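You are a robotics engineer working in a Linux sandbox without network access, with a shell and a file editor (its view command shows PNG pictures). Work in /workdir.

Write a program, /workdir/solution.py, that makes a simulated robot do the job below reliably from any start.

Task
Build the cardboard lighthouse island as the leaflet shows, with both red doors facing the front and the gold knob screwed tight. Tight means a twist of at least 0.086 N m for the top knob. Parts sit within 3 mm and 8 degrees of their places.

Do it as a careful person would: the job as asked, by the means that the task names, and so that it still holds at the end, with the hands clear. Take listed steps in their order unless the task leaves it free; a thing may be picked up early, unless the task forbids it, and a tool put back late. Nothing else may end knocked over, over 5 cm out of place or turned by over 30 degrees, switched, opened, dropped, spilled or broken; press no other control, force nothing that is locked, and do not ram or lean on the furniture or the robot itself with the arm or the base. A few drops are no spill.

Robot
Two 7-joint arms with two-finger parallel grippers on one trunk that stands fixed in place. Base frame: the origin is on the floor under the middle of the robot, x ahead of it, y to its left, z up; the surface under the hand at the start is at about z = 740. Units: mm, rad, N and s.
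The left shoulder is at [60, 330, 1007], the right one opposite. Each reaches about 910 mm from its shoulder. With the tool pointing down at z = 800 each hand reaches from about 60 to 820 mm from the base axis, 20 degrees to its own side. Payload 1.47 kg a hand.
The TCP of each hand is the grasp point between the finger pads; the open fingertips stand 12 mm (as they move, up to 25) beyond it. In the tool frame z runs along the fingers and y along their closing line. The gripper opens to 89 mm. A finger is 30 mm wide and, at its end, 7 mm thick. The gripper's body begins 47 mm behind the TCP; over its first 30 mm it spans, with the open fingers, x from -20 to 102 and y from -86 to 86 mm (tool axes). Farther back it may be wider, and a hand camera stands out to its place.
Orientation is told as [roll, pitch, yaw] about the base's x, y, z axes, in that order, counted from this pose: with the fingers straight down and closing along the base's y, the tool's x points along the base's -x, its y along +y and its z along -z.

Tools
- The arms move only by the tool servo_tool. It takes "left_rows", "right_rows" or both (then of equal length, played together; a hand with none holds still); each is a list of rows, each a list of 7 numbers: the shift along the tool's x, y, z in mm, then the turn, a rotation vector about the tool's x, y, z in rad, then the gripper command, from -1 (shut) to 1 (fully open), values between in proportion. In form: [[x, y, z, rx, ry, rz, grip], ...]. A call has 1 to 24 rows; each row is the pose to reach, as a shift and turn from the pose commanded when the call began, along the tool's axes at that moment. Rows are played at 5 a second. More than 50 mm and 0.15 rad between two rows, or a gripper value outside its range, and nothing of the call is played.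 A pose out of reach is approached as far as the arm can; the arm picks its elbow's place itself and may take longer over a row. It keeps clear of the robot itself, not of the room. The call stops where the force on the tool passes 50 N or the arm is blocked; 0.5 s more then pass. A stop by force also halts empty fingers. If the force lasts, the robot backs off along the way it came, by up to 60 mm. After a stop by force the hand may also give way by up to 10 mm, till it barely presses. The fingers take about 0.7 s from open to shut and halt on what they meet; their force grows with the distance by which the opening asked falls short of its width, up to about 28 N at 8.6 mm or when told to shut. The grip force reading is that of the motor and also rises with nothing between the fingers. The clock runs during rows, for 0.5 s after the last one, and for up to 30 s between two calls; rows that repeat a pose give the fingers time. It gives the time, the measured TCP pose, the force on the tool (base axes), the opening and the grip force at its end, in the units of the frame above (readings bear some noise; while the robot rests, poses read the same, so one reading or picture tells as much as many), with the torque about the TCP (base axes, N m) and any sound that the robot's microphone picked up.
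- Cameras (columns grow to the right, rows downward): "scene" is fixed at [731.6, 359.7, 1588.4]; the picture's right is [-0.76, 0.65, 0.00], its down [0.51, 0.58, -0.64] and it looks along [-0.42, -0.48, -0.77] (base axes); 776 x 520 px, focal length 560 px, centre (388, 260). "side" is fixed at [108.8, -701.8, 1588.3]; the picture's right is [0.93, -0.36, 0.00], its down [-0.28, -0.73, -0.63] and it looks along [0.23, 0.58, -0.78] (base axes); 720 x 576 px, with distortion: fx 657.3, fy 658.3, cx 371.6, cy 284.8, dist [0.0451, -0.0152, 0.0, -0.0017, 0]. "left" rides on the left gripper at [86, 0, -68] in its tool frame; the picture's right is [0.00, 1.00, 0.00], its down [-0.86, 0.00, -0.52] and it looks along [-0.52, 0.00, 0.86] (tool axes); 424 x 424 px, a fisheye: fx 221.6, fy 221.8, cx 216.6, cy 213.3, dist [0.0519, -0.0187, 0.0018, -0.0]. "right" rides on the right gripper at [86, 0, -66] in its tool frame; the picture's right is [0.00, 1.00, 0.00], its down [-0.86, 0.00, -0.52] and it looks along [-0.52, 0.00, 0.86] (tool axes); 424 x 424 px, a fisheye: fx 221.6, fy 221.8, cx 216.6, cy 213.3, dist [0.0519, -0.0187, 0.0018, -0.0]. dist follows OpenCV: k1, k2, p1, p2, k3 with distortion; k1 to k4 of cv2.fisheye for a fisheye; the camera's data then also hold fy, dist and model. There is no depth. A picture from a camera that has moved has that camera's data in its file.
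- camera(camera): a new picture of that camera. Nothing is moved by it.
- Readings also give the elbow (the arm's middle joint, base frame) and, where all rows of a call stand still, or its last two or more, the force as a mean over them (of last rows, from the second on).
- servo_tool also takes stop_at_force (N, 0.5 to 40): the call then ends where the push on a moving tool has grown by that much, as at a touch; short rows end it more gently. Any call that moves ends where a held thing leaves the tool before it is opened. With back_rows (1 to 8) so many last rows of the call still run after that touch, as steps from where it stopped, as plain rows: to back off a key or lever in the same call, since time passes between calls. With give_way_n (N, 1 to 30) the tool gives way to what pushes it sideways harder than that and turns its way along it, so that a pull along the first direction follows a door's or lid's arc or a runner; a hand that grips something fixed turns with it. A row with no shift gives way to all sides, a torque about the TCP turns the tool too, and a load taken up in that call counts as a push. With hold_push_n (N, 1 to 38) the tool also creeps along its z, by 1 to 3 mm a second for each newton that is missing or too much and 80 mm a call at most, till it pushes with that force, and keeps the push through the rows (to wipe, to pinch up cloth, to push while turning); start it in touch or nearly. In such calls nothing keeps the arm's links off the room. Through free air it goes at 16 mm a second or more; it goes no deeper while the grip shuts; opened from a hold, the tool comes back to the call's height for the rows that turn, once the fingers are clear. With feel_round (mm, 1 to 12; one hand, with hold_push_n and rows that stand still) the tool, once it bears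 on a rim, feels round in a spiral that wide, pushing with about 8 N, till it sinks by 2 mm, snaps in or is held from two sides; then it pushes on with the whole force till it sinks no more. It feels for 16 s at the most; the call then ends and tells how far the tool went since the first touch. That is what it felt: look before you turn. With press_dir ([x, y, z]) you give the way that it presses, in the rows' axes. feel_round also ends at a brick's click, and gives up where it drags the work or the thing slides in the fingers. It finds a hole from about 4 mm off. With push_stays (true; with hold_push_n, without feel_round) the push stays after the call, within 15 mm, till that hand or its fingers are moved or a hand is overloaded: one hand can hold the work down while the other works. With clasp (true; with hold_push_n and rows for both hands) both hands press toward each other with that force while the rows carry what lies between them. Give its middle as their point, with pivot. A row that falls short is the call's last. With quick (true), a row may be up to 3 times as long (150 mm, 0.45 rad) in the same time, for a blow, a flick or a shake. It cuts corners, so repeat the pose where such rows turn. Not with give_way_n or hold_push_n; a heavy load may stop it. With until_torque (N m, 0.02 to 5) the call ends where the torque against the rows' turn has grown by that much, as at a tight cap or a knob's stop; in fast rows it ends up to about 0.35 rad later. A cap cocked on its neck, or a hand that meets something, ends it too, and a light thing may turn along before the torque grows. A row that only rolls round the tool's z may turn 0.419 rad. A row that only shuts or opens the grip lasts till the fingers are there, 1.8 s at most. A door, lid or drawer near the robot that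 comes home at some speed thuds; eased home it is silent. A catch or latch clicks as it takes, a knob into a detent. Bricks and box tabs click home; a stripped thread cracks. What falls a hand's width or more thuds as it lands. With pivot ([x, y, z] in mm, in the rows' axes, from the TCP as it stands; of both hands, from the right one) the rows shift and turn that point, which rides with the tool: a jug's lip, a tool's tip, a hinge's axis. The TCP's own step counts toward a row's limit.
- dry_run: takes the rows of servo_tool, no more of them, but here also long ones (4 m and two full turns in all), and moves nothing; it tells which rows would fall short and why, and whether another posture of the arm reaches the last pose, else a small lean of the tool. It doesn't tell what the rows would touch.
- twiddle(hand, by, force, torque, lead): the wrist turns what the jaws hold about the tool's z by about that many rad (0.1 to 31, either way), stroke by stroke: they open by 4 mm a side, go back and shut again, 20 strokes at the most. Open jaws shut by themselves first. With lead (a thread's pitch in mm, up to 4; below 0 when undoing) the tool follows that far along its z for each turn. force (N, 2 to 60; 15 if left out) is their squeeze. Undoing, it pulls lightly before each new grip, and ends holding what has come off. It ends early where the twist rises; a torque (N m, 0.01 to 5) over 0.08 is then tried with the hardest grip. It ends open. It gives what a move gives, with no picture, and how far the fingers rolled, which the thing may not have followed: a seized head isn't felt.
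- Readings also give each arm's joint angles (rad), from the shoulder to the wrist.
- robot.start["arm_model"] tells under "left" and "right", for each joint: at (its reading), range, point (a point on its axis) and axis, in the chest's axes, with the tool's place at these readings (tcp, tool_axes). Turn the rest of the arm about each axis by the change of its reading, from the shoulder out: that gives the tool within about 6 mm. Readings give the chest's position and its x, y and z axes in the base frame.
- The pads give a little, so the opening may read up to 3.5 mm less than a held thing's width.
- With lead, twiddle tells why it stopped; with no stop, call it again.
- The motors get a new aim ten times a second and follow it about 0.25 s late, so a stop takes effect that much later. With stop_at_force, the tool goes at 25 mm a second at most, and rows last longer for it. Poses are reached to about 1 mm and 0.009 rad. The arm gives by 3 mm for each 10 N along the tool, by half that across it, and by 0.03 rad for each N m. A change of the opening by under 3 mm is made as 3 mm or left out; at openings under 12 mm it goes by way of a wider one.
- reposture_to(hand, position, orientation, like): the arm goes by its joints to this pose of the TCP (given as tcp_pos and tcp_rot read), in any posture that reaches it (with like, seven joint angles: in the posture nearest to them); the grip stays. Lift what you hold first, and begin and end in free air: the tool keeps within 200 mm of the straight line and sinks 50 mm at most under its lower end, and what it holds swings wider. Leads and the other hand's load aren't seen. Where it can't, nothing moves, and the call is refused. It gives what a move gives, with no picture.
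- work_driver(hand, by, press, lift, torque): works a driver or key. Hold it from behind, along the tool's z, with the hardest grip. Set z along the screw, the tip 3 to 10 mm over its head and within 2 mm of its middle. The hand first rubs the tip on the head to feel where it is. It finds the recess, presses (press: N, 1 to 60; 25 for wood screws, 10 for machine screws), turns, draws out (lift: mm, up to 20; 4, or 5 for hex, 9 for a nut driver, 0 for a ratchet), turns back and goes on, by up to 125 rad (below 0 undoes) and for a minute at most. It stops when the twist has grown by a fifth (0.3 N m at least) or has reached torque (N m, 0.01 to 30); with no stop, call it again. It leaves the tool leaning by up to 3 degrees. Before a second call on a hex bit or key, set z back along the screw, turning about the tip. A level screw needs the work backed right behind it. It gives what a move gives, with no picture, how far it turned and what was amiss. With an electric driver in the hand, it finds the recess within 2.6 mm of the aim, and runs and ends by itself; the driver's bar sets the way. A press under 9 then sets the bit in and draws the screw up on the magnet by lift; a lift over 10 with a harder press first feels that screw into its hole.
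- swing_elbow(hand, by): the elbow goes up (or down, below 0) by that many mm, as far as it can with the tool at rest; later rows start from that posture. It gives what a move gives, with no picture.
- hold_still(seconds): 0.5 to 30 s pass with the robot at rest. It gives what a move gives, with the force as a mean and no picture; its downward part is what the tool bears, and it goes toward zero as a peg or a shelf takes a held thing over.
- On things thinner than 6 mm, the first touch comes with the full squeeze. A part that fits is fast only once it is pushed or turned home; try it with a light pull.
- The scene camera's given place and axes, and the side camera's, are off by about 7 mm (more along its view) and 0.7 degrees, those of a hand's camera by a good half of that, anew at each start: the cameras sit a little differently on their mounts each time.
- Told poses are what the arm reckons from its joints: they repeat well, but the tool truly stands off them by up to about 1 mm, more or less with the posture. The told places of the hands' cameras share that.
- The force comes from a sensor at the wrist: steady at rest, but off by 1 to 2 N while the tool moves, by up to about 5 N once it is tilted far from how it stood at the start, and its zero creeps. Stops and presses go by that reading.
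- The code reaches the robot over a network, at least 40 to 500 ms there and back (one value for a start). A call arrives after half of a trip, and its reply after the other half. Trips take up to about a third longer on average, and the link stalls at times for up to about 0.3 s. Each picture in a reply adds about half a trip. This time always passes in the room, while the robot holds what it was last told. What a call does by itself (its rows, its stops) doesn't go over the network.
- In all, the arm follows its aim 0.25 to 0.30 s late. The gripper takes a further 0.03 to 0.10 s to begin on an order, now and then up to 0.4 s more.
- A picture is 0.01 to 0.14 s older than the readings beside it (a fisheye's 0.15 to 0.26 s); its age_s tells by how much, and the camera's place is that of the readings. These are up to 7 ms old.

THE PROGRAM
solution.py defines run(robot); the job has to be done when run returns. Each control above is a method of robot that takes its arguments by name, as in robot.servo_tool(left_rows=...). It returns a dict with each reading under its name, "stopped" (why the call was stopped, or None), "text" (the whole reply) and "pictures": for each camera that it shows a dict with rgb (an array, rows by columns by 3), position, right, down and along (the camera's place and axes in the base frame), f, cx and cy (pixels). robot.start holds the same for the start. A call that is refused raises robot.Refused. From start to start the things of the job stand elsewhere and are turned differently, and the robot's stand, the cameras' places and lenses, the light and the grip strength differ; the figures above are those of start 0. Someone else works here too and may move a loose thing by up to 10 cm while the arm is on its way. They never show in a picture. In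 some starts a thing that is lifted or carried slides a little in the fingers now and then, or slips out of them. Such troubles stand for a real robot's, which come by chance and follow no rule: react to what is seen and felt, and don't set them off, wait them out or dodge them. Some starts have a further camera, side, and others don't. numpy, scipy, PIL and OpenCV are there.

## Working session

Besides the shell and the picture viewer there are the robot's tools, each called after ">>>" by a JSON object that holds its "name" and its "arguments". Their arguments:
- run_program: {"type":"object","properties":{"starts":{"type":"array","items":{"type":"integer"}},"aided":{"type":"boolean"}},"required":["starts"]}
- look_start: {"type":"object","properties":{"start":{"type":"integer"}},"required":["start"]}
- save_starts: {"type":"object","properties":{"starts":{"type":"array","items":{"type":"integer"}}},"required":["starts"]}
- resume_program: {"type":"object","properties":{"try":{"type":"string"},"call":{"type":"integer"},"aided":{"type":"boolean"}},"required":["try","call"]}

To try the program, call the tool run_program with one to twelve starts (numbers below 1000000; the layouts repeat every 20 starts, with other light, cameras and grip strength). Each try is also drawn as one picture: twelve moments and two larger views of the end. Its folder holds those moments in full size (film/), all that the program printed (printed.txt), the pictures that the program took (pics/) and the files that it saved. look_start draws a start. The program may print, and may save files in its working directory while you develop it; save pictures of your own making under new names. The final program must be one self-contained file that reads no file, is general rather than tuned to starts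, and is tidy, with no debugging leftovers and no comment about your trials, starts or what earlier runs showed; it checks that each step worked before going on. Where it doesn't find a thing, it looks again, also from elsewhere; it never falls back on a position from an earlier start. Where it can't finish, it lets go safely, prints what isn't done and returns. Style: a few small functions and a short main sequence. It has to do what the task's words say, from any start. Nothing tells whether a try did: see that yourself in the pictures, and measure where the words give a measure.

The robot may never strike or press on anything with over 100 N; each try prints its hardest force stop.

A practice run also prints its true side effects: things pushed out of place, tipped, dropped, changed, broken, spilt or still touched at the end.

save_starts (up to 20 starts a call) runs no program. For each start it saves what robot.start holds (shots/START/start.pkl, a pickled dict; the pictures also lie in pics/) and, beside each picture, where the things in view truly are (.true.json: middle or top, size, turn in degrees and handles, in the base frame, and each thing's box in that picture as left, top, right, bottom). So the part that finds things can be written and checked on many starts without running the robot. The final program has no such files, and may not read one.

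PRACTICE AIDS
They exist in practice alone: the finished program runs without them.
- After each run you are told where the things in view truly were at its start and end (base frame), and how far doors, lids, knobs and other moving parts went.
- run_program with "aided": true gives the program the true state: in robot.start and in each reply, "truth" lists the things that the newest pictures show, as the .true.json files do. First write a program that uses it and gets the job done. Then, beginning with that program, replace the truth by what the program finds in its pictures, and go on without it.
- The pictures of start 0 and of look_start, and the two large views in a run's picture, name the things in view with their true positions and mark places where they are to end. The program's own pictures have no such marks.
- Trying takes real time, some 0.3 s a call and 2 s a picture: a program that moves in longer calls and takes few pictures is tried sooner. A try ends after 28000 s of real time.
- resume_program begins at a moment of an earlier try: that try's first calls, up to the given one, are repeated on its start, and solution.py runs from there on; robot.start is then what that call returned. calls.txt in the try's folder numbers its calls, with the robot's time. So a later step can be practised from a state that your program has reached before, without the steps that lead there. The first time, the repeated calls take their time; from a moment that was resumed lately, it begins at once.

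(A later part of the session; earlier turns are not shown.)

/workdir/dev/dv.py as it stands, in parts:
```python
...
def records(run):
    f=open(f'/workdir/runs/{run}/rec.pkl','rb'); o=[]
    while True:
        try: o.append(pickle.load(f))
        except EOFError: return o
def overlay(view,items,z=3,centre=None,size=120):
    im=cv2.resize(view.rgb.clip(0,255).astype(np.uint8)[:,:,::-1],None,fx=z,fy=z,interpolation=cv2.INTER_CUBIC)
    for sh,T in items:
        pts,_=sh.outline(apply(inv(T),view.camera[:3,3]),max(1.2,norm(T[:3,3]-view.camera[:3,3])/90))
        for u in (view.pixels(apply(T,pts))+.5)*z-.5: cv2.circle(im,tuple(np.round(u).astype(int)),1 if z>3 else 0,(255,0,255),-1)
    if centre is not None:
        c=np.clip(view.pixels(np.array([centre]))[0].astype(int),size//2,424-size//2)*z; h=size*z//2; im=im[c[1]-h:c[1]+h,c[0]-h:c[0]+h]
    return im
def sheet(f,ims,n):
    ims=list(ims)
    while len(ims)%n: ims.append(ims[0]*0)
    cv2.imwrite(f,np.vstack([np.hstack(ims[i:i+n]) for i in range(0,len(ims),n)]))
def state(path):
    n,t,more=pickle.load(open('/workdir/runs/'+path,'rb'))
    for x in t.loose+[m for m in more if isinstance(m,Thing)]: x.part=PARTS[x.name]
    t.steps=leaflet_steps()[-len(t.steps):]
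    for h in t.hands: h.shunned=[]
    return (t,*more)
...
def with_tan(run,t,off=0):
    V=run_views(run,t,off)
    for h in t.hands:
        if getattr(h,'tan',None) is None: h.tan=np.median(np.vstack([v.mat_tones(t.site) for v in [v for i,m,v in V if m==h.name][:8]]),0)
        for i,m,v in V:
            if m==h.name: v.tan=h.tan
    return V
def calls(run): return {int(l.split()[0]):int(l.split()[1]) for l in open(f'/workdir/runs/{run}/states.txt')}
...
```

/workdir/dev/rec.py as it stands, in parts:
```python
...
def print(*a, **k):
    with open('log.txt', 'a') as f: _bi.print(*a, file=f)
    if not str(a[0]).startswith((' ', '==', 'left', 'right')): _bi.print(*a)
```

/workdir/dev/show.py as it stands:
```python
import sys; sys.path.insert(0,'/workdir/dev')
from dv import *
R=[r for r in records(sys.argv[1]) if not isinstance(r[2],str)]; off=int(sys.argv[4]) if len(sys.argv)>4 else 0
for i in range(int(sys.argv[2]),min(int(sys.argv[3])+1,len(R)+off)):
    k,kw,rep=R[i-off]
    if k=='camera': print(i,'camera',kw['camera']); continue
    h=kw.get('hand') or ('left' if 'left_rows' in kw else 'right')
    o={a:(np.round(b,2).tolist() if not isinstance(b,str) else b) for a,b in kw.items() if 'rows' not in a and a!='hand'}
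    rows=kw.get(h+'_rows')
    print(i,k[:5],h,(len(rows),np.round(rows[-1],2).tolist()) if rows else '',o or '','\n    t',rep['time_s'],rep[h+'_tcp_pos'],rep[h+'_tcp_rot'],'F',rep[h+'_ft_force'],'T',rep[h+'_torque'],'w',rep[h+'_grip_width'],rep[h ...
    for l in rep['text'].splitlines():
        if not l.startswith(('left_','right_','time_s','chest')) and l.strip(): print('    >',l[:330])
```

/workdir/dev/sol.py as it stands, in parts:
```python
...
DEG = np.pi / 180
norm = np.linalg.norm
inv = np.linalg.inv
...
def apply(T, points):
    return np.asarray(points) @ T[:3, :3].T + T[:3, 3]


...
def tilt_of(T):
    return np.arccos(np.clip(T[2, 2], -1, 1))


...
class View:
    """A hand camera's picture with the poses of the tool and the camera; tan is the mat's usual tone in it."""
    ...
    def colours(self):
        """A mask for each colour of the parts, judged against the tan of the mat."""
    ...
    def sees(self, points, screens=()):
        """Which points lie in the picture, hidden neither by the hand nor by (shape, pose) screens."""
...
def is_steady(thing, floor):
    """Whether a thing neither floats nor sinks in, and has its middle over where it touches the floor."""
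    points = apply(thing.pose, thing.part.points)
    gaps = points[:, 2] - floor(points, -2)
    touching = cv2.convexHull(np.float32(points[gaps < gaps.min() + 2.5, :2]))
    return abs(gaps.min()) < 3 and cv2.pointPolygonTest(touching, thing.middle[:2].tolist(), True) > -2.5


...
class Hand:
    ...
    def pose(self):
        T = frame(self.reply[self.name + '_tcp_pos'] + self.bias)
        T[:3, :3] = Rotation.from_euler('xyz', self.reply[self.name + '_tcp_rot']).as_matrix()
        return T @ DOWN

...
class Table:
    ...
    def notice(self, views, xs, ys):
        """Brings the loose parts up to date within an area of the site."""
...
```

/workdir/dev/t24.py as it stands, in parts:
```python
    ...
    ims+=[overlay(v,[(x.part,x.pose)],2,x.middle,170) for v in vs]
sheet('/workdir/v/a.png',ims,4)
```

```bash
cd /workdir/dev; python3 - <<'E'
from dv import *
R=[r for r in records('029_start67') if not isinstance(r[2],str)]
for i,(k,kw,rep) in enumerate(R):
    if rep.get('stopped') and 'as was asked' not in rep['stopped'] and k!='twiddle': print(i,k,rep['stopped'][:150])
print(calls('029_start67'))
E
awk '/== chimney pot/,0' ../runs/029_start67/log.txt | grep -v "again [cf]\|board\|seated" | cut -c1-140 | head -60; grep "board" ../runs/029_start77/log.txt | awk '{gsub(/[][]/," "); if ($5*$5+$6*$6>6) print NR, $0}' | head
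```

```text
295 servo_tool stopped in row 8 (right hand): the held thing left the tool; the commanded pose is now the measured one
736 servo_tool stopped in row 1 (left hand): the force on the tool passed its limit at 50 N (the readings are from after the stop); the commanded pose is now the mea
841 servo_tool stopped in row 2 (left hand): the held thing left the tool; the commanded pose is now the measured one
{20: 64, 19: 85, 18: 102, 17: 155, 16: 196, 15: 235, 14: 256, 13: 331, 12: 352, 11: 370, 10: 387, 9: 429, 8: 450, 7: 467, 6: 490, 5: 525, 4: 567, 3: 621, 2: 675, 1: 900}
== chimney pot 675 1670
   plan None left cost 1.1 match 0.81 lean 0 wound 184 [ 0.  0. 27.] [380.7 287.  756.9] tilt 0
      grip 15 14.7 16.8 [0.2, 0.0, 1.2]
Trouble with the chimney pot: the chimney pot slipped out.
      new chimney pot 0.69 [437.9  222.7  756.85] 89
   plan set_down left cost -0.1 match 0.72 lean 5 wound 241 [ 8.  0. 25.] [437.6 222.7 757.5] tilt 92
      grip 15 14.3 16.8 [0.6, 0.4, 1.1]
Trouble with the chimney pot: the chimney pot had to be moved to a freer spot.
   plan set_down left cost -0.1 match 0.70 lean 0 wound 269 [ 8.  0. 25.] [391.  246.  757.7] tilt 90
      grip 15 10.8 0.8 [-2.0, 0.6, 7.6]
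Trouble with the chimney pot: the fingers did not close on the chimney pot.
   plan set_down right cost -0.1 match 0.69 lean 3 wound 166 [ 8.  0. 25.] [388.1 246.7 757. ] tilt 87
      grip 15 11.2 0.5 [-0.2, 0.6, 3.5]
Trouble with the chimney pot: the fingers did not close on the chimney pot.
   plan set_down left cost 0.9 match 0.71 lean 1 wound 268 [ 8.  0. 19.] [388.5 246.2 757.4] tilt 90
      grip 15 14.3 15.9 [0.7, -0.1, 1.5]
Trouble with the chimney pot: the chimney pot had to be moved to a freer spot.
   plan set_down left cost 0.9 match 0.72 lean 2 wound 270 [ 8.  0. 21.] [389.8 244.9 756.9] tilt 88
      grip 15 14.7 15.9 [0.7, -0.1, 1.6]
Trouble with the chimney pot: the chimney pot had to be moved to a freer spot.
   plan set_down left cost 0.9 match 0.76 lean 1 wound 271 [ 8.  0. 25.] [390.5 243.9 756.7] tilt 91
      grip 15 13.6 17.3 [0.0, -0.2, 3.9]
Trouble with the chimney pot: the chimney pot had to be moved to a freer spot.
      new chimney pot 0.73 [394.99 243.69 757.49] 89
   plan set_down left cost 0.9 match 0.73 lean 7 wound 270 [-8.  0. 25.] [395.  243.7 757.5] tilt 89
      grip 15 10.5 12.4 [-0.4, -1.0, 7.7]
Trouble with the chimney pot: the fingers did not close on the chimney pot.
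Trouble with the chimney pot: the left hand didn't arrive (stopped in row 2 (left hand): the held thing left the tool; the commanded pose is
   plan set_down right cost 0.9 match 0.67 lean 7 wound 164 [ 8.  0. 24.] [391.9 244.  756.3] tilt 94
      grip 15 14.7 16.1 [-0.1, 0.5, 1.3]
Trouble with the chimney pot: the chimney pot had to be moved to a freer spot.
   plan hand_over left cost 1.8 match 0.64 lean 13 wound 149 [ 1.  0. 24.] [ 389.6 -355.4  756.5] tilt 92
      grip 15 14.0 18.3 [2.1, -0.4, 2.2]
      held 0.71/0.71 [ 0.2 -0.2  0.1  0.   0.5 -0.1] 14.0
      offered 0.50 [-0.31  0.88  0.09] [45, 57] 169 231
      grip 15 15.0 15.9 [1.7, -2.3, 2.6]
      held 0.62/0.62 [-0.2  0.6 -0.2 -0.1 -0.7 -0.1] 15.0
      push left 1.2 lowest -0.6 meets 11.6 [0.41 0.09] [-0.8, 0.4, 3.7]
== chimney pot 900 2688
   plan None right cost 3.1 match 0.76 lean 0 wound 74 [-9.  0. 30.] [ 641.  -205.8  756.9] tilt 0
      grip 15 14.7 17.1 [-0.4, 0.5, 1.0]
      held 0.66/0.66 [-0.2  0.4 -0.2  0.1 -0.  -0. ] 14.7
      push left 0.4 lowest -1.0 meets 11.6 [-0.14 -0.16] [-0.9, 0.1, 3.5]
The lighthouse island is built.
4    DROP large white drum  513.61 157.19 947.18  board  514.52  -5.05 749.03  None
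19    DROP gallery disc  491.81 121.7  965.53  board  513.84  -5.25 749.03  None
23       board 0.78 n 1148  -2.96 -0.2   0.67    3.46 -4.79  9.46 
25    DROP lantern drum   538.9  -160.58  909.82  board  510.98  -6.96 749.03  None
50       board 0.73 n 1270  -2.7  0.2 -0.1    3.01 -1.37 -8.95 
```

```bash
cd /workdir/dev; python3 show.py 029_start67 722 738 | grep -v "joints allow" | cut -c1-220; awk '/== tower foot/,/== buoy/' ../runs/029_start77/log.txt | grep -v again | grep -n "==\|board\|push\|stuck\|twiddle\|seated" | cut -c1-120 | sed -n 1,80p | awk '/gallery/,0' | head -42
```

```text
722 servo right (4, [0.0, 0.0, 0.0, 0.0, -0.0, -0.0, -0.64])  
    t 1837.4 [280.1, -430.2, 1090.4] [-0.002, 0.002, 2.719] F [0.0, 0.5, 0.4] T [-0.07, -0.02, 0.02] w 16.1 0.1
723 repos right  {'position': [569.3, -74.47, 1073.88], 'orientation': [0.0, -0.0, 1.0], 'like': [0.62, 0.0, 0.0, 1.7, 0.0, 1.3, 2.61]} 
    t 1841.1 [569.2, -74.3, 1074.1] [0.003, 0.0, 1.0] F [-0.2, 0.7, 0.6] T [-0.1, -0.04, 0.01] w 16.1 0.0
724 servo right (8, [0.37, -1.08, 161.41, 0.0, 0.0, 0.0, -0.64])  
    t 1843.4 [570.2, -75.2, 912.0] [-0.004, 0.004, 1.0] F [-0.5, 0.7, 0.6] T [-0.08, -0.09, 0.01] w 16.1 0.1
725 camera right
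726 servo right (8, [0.65, -0.65, -161.61, 0.0, -0.0, -0.0, -0.64])  
    t 1875.8 [570.0, -76.0, 1074.3] [-0.004, 0.004, 1.0] F [-0.2, 0.7, 0.5] T [-0.11, -0.05, 0.0] w 16.1 0.1
727 repos right  {'position': [280.0, -430.0, 1090.0], 'orientation': [0.0, 0.0, 2.71], 'like': [-0.28, 0.0, 0.0, 1.7, 0.0, 1.3, 0.0]} 
    t 1879.5 [280.1, -430.3, 1090.2] [-0.002, -0.002, 2.712] F [-0.2, 0.3, 0.5] T [-0.04, -0.05, 0.01] w 16.1 0.0
728 servo left (4, [0.0, 0.0, 0.0, 0.0, -0.0, 0.0, -0.44])  
    t 1881.0 [279.9, 430.0, 1090.0] [0.002, 0.0, -2.716] F [0.7, -0.1, 1.2] T [0.05, 0.08, -0.01] w 24.5 0.2
729 repos left  {'position': [389.44, 246.35, 1073.98], 'orientation': [0.0, 0.0, 2.89], 'like': [0.4, 0.0, 0.0, 1.7, 0.0, 1.3, 0.0]} 
    t 1882.7 [389.6, 245.9, 1074.2] [-0.005, -0.002, 2.89] F [0.5, 0.0, 1.0] T [0.03, 0.06, -0.01] w 24.5 0.0
730 servo left (11, [0.52, 0.82, 258.02, -0.01, 0.0, -0.0, -0.44])  
    t 1885.6 [389.3, 245.1, 815.7] [0.005, 0.0, 2.899] F [0.4, 0.1, 1.3] T [0.03, 0.05, -0.01] w 24.5 0.0
731 camera left
732 servo left (15, [-0.02, -1.23, -0.19, 0.0, 0.0, -1.56, -0.44])  
    t 1889.5 [389.9, 246.6, 815.9] [0.005, 0.0, -1.824] F [0.6, -0.1, 1.1] T [0.05, 0.08, -0.01] w 24.5 0.1
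733 camera left
734 servo left (4, [-0.11, 1.66, 17.34, 0.01, -0.0, 0.01, -0.44])  
    t 1921.1 [391.3, 246.6, 799.1] [-0.009, -0.004, -1.833] F [0.6, -0.2, 1.3] T [0.07, 0.08, -0.01] w 24.5 0.2
735 servo left (4, [-0.39, 0.45, 16.42, -0.0, 0.0, -0.0, -0.44]) {'stop_at_force': 5} 
    t 1922.7 [392.2, 245.9, 782.5] [-0.009, -0.004, -1.833] F [0.3, -0.1, 1.3] T [0.05, 0.04, -0.01] w 24.5 0.2
736 servo left (2, [-0.0, 0.0, 0.0, -0.0, -0.0, 0.0, -0.76])  
    t 1923.6 [391.9, 246.0, 785.0] [-0.012, -0.003, -1.826] F [-2.0, 0.6, 7.6] T [0.08, 0.18, -0.01] w 10.8 0.8
    > stops so far: 1, the hardest at 50 N
    > stopped in row 1 (left hand): the force on the tool passed its limit at 50 N (the readings are from after the stop); the commanded pose is now the measured one
737 servo left (12, [-0.87, -3.47, -289.26, -0.0, -0.0, -0.0, -0.76])  
    t 1926.7 [390.6, 246.2, 1072.4] [-0.009, -0.007, -1.826] F [0.5, -0.2, 1.2] T [0.06, 0.06, -0.01] w 10.5 0.0
    > stops so far: 1, the hardest at 50 N
738 repos left  {'position': [280.0, 430.0, 1090.0], 'orientation': [0.0, 0.0, -2.71], 'like': [-0.28, 0.0, 0.0, 1.7, 0.0, 1.3, 0.0]} 
    t 1929.2 [279.8, 430.2, 1089.8] [0.004, 0.002, -2.714] F [0.4, -0.2, 1.2] T [0.08, 0.05, -0.01] w 10.5 0.1
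    > stops so far: 1, the hardest at 50 N
73:== gallery disc 219 564
76:   DROP gallery disc [491.81 121.7  965.53] board [513.84  -5.25 749.03] None
79:      board 0.78 n 983 [-0.31  0.1   0.02] [ 1.03 -0.54  0.1 ]
80:      seated 0.02 [-0.21  0.22 -2.26] [-0.18 -0.89  1.22]
84:      board 0.70 n 1296 [-0.22 -0.04 -0.27] [ 1.25  2.29 -0.37]
85:      push left 43.1 lowest -1.0 meets 45.7 [-0.26 -0.94] [-3.1, 1.2, 4.1]
87:      board 0.75 n 1198 [-0.26 -0.38  0.3 ] [ 2.49 -0.94  1.18]
88:      stuck at 43.0 > 45.7 meets 45.7 [ 2.76 -0.37]
89:      push left 18.9 lowest -1.0 meets 45.7 [ 0.08 -0.26] [0.1, 3.3, 1.2]
91:      board 0.78 n 1148 [-2.96 -0.2   0.67] [ 3.46 -4.79  9.46]
92:      stuck at 18.4 > 15.8 meets 45.7 [0.32 0.91]
93:      push left -0.4 lowest -1.0 meets 45.7 [-0.19 -0.26] [0.9, 1.5, 2.5]
94:      board 0.74 n 1118 [ 0.26 -0.9  -0.08] [ 2.45 -2.36 -0.48]
95:      seated 0.71 [-0.81 -0.31 -0.84] [ 0.17  0.99 -0.57]
96:== lantern drum 274 686
99:   DROP lantern drum [ 538.9  -160.58  909.82] board [510.98  -6.96 749.03] None
102:      board 0.77 n 1045 [ 0.97  0.18 -0.17] [3.33 1.49 0.55]
103:      seated 0.00 [ 0.    0.16 -3.81] [-0.35  0.95 -0.22]
107:      board 0.77 n 1087 [-0.01 -0.13  0.17] [ 2.58  1.24 -0.6 ]
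108:      push left 0.4 lowest -0.9 meets 33.7 [-0.21  0.08] [0.8, -0.7, 3.9]
109:      board 0.77 n 1107 [ 0.18 -0.24 -0.06] [2.84 0.39 0.05]
110:      seated 0.69 [-0.02  1.1   1.09] [-0.33  0.17 -1.88]
111:== tower roof 320 792
115:      board 0.81 n 1177 [-1.28  0.61 -0.28] [ 1.44 -2.84 -0.57]
116:      push left 0.2 lowest -1.0 meets 13.7 [ 0.2  -0.58] [-1.4, 1.0, 3.6]
117:      board 0.82 n 1104 [ 0.31 -0.28 -0.26] [ 1.52 -1.85 -0.2 ]
118:      seated 0.58 [ 0.34  0.08 -0.32] [ 0.13 -0.03  0.76]
119:== gold knob 338 834
123:      board 0.79 n 1324 [ 1.32  0.1  -0.33] [ 2.56  2.99 -0.15]
124:      push left 6.4 lowest 4.7 meets 10.6 [0.5  0.03] [-1.5, -0.8, 1.4]
125:      board 0.77 n 1319 [ 0.22 -0.02 -0.45] [1.95 2.98 0.07]
126:      seated 0.63 [0.09 0.26 6.14] [-0.32  0.46  0.16]
127:      board 0.76 n 1300 [-1.46  0.53 -0.54] [ 0.61 -0.23 -0.15]
128:      twiddle 12.0 gap 4.7 match 0.65 None [ 0.42  0.32 33.01]
129:      board 0.71 n 1217 [1.34 0.33 0.05] [2.24 1.98 5.93]
130:      twiddle 24.0 gap 2.3 match 0.71 None [-1.2   0.29 32.36]
131:      board 0.72 n 1179 [-0.03  0.79  0.01] [1.09 2.34 4.68]
```

```bash
cd /workdir/dev; grep -h "held " ../runs/02[5789]_*/log.txt | awk '{gsub(/[][\/]/," "); d=sqrt($4*$4+$5*$5+$6*$6); a=sqrt($7*$7+$8*$8+$9*$9); if (d>3 || a>5) printf "%s/%s d%.0f a%.0f w%s; ", $2,$3,d,a,$10}'; echo; cat > t25.py <<'E'
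from dv import *
ims=[]
for run,lo,pts in (('029_start98',400,[(429,-373,752)]),('029_start71',520,[(411,-99,770),(675,254,753),(644,253,751)]),('029_start97',420,[])):
    t,=state(f'{run}/state_6.pkl'); V=with_tan(run,t)
    for p in pts:
        p=np.array(p,float); S=sorted([(norm(v.camera[:3,3]-p),i,v) for i,m,v in V if i>lo and v.sees(p[None],t.screens)[0]],key=lambda x:x[0])
        S=[S[0],S[len(S)//4]] if p[1]>0 else [S[0],S[1],S[len(S)//5],S[len(S)//3]]
        for d,i,v in S:
            a=overlay(v,[],2,p,110).copy(); w=View.__new__(View); w.__dict__.update(v.__dict__); w.rgb=np.dstack([v.colours['cream']*255.]*3)
            b=overlay(w,[],2,p,110); cv2.putText(a,f'{run[-2:]} {i} {d:.0f}',(3,15),0,.5,(0,255,255),1); ims+=[a,b]
sheet('/workdir/v/a.png',ims,8)
E
python3 t25.py
```

```text
0.17/0.79 d6 a1 w44.0; 0.39/0.47 d4 a1 w33.3; 0.27/0.42 d0 a11 w40.5; large/white d650 a1096 w-104.11; 0.19/0.42 d2 a13 w36.5; 0.33/0.52 d1 a12 w42.0; 0.50/0.57 d2 a14 w23.2; 0.50/0.51 d3 a1 w35.6; 0.27/0.34 d2 a7 w50.4; 0.18/0.26 d5 a10 w50.4; 0.60/0.63 d1 a6 w24.4; 0.43/0.63 d0 a9 w23.1; 0.60/0.65 d1 a8 w5.9; 0.50/0.52 d9 a3 w6.0; 0.38/0.48 d0 a10 w41.6; 0.33/0.47 d9 a2 w6.0; 0.33/0.66 d0 a9 w48.0; 0.44/0.47 d4 a12 w6.1; 0.53/0.57 d5 a13 w6.1; Traceback (most recent call last):
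  File "/workdir/dev/t25.py", line 7, in <module>
    S=[S[0],S[len(S)//4]] if p[1]>0 else [S[0],S[1],S[len(S)//5],S[len(S)//3]]
       ~^^^
IndexError: list index out of range
```

View /workdir/v/a.png

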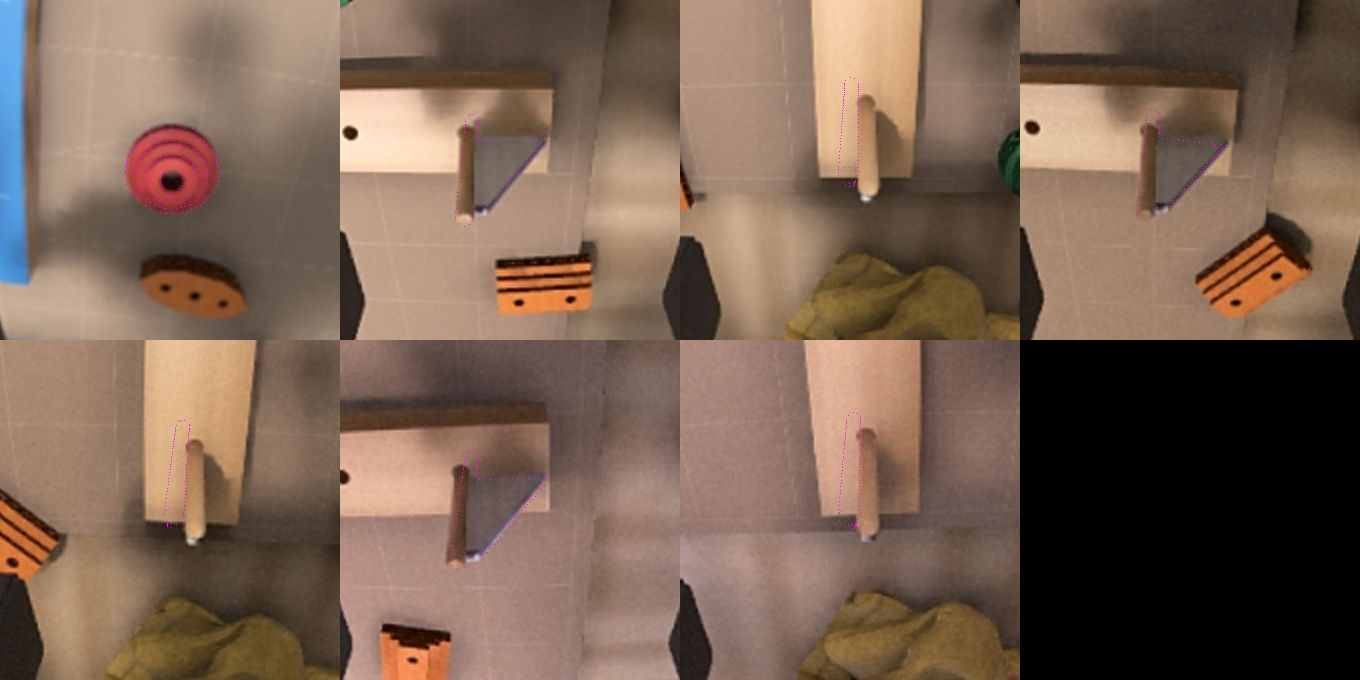

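```bash
cd /workdir/dev; sed -i 's/v.sees(p\[None\],t.screens)\[0\]\]/v.sees(p[None]+(0,0,3))[0]]/' t25.py; python3 t25.py
```

```text
(no output)
```

View /workdir/v/a.png

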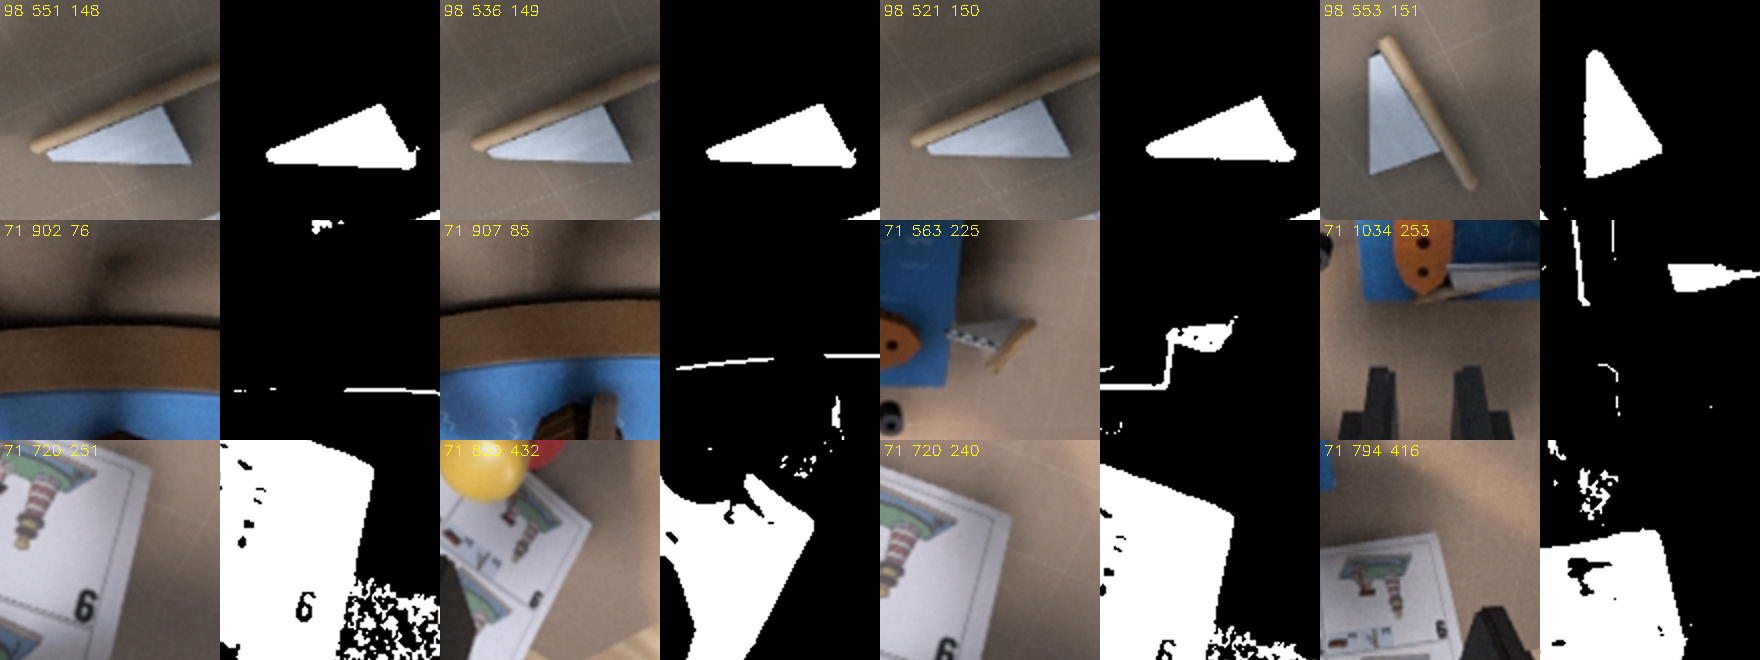

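```bash
cd /workdir/dev; cat > t26.py <<'E'
from dv import *
import sol
sol.print=lambda *a,**k:None
ims=[]
for run,ids,p in (('029_start98',(551,553),(429,-373,752)),('029_start98',(551,),(429,-373,752)),('029_start71',(563,566),(411,-99,770)),('029_start71',(1034,),(430,-50,775))):
    t,=state(f'{run}/state_6.pkl'); V=with_tan(run,t); p=np.array(p,float)
    vs=[v for i,m,v in V if ids[0]<=i<=ids[-1]]; t.loose=[x for x in t.loose if x.name!='sail']
    print('##',run,len(vs))
    bf=sol.best_fit
    def spy(views,screens,floor,guesses,count):
        g=list(guesses); r=bf(views,screens,floor,g,count)
        for x in r:
            if x.name=='sail' and len(sys.argv)>1: print('  ',len(views),len(g),g[0][0].middle,'->',f'{x.match:.2f} {x.evidence:.1f}',x.middle,round(tilt_of(x.pose)/DEG),x.pose[:3,0],is_steady(x,floor))
        return r
    t0=time.time(); sol.best_fit=spy; t.notice(vs,*np.add.outer(apply(inv(t.site),p)[:2],(-90,90))); sol.best_fit=bf
    for x in [x for x in t.loose if x.name=='sail']:
        print(x.match,x.middle,time.time()-t0); ims+=[overlay(v,[(x.part,x.pose)],3,x.middle,130) for v in vs[:2]]
sheet('/workdir/v/a.png',ims,3)
E
python3 t26.py v
```

```text
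## 029_start98 2
   2 288 [ 417.03 -374.93  787.64] -> 0.27 -3.4 [ 421.29 -371.12  751.93] 93 [-0.11 -0.   -0.99] True
   2 288 [ 421.29 -371.12  787.64] -> 0.29 1.6 [ 421.46 -369.81  752.18] 92 [-0.07  0.01 -1.  ] True
   2 24 [ 403.65 -425.71  794.02] -> 0.07 -38.1 [ 397.96 -430.67  794.81] 2 [ 0.12 -0.99  0.04] False
   2 288 [ 403.65 -425.71  787.64] -> 0.09 -17.8 [ 400.84 -428.25  795.59] 35 [ 0.16 -0.99 -0.03] False
   2 288 [ 400.84 -428.25  787.64] -> 0.04 -16.5 [ 400.39 -430.26  785.42] 32 [ 0.28  0.8  -0.52] False
   2 24 [ 400.84 -428.25  794.02] -> 0.06 -35.8 [ 398.82 -431.1   794.31] 1 [ 0.18 -0.98  0.01] False
   2 24 [ 428.1  -352.22  794.02] -> 0.06 -67.9 [ 424.57 -342.14  793.78] 3 [-0.63 -0.77 -0.04] False
   2 288 [ 428.1  -352.22  787.64] -> 0.12 -24.6 [ 429.1  -351.59  769.47] 156 [-0.21 -0.89 -0.41] False
   2 288 [ 429.1  -351.59  787.64] -> 0.21 -12.6 [ 422.26 -367.1   754.35] 106 [-0.11 -0.25 -0.96] False
   2 24 [ 429.1  -351.59  794.02] -> 0.07 -67.5 [ 432.11 -351.61  793.8 ] 1 [0.95 0.32 0.01] False
   2 24 [ 439.76 -385.59  794.02] -> 0.06 -50.7 [ 437.91 -388.01  793.61] 0 [ 0.97 -0.23 -0.01] False
   2 288 [ 439.76 -385.59  787.64] -> 0.10 -23.1 [ 439.68 -383.41  774.11] 167 [ 0.93 -0.36 -0.12] False
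   2 288 [ 439.68 -383.41  787.64] -> 0.11 -19.4 [ 439.73 -383.67  771.74] 170 [ 0.94 -0.35 -0.02] False
   2 24 [ 439.68 -383.41  794.02] -> 0.07 -49.8 [ 436.8  -386.23  793.73] 2 [ 0.96 -0.26 -0.02] False
0.2904784861128556 [ 421.46 -369.81  752.18] 5.17418360710144
## 029_start98 1
   1 288 [ 419.4  -377.9   787.64] -> 0.22 -3.8 [ 420.66 -375.43  766.95] 58 [-0.32 -0.43  0.84] False
   1 288 [ 420.66 -375.43  787.64] -> 0.39 13.1 [ 415.52 -372.06  759.81] 105 [-0.07  0.24  0.97] False
   1 24 [ 439.76 -385.59  794.02] -> 0.09 -24.4 [ 440.21 -386.06  794.13] 2 [-1.   -0.06 -0.03] False
   1 288 [ 439.76 -385.59  787.64] -> 0.32 5.5 [ 437.08 -382.28  777.57] 159 [ 0.85 -0.4  -0.34] False
   1 288 [ 437.08 -382.28  787.64] -> 0.34 6.6 [ 437.17 -380.54  777.79] 158 [ 0.82 -0.44 -0.37] False
   1 24 [ 437.08 -382.28  794.02] -> 0.10 -20.6 [ 435.05 -382.16  793.86] 1 [-1.    0.    0.01] False
0.3910727954577189 [ 415.52 -372.06  759.81] 1.6698055267333984
## 029_start71 2
   2 48 [409.5  -98.33 793.88] -> 0.08 -10.0 [406.21 -90.59 791.58] 17 [-0.07  0.97  0.25] False
   2 288 [409.5  -98.33 787.5 ] -> 0.46 22.8 [410.49 -97.47 764.16] 146 [ 1.   -0.01  0.  ] False
   2 288 [410.49 -97.47 805.79] -> 0.46 21.8 [410.57 -97.41 764.19] 146 [ 1.   -0.    0.01] False
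   2 48 [410.49 -97.47 793.88] -> 0.09 -8.5 [409.14 -92.37 790.06] 17 [ 0.09 -0.96 -0.27] False
   2 48 [408.36 -89.64 793.88] -> 0.11 -19.9 [405.32 -89.24 793.54] 1 [-0.86  0.51  0.02] False
   2 288 [408.36 -89.64 807.5 ] -> 0.36 9.2 [409.77 -93.94 762.79] 151 [ 1.   -0.04 -0.01] False
   2 288 [409.77 -93.94 807.5 ] -> 0.45 21.6 [410.62 -97.53 764.05] 146 [ 1.   -0.01  0.01] False
   2 48 [409.77 -93.94 793.88] -> 0.08 -9.1 [407.47 -93.58 789.53] 18 [ 0.2  -0.93 -0.3 ] False
0.46451869531187107 [410.49 -97.47 764.16] 5.018933534622192
## 029_start71 1
   1 288 [435.   -52.81 807.5 ] -> 0.51 11.5 [440.09 -50.73 788.26] 96 [-0.14 -0.97  0.22] False
   1 288 [440.09 -50.73 807.5 ] -> 0.52 11.7 [440.74 -52.09 786.51] 96 [-0.09 -0.96  0.25] False
   1 24 [429.27 -34.25 813.88] -> 0.16 -7.2 [428.31 -33.31 813.9 ] 4 [ 0.6  0.8 -0. ] False
   1 288 [429.27 -34.25 807.5 ] -> 0.26 -0.2 [435.18 -36.57 799.16] 161 [ 0.34 -0.9   0.28] False
   1 288 [435.18 -36.57 807.5 ] -> 0.50 13.7 [436.97 -39.91 803.12] 80 [ 0.09 -0.96  0.26] False
   1 48 [435.18 -36.57 813.88] -> 0.15 -5.4 [435.76 -38.45 813.85] 2 [-0.05  1.   -0.01] False
0.4993562890747662 [436.97 -39.91 803.12] 1.8976926803588867
```

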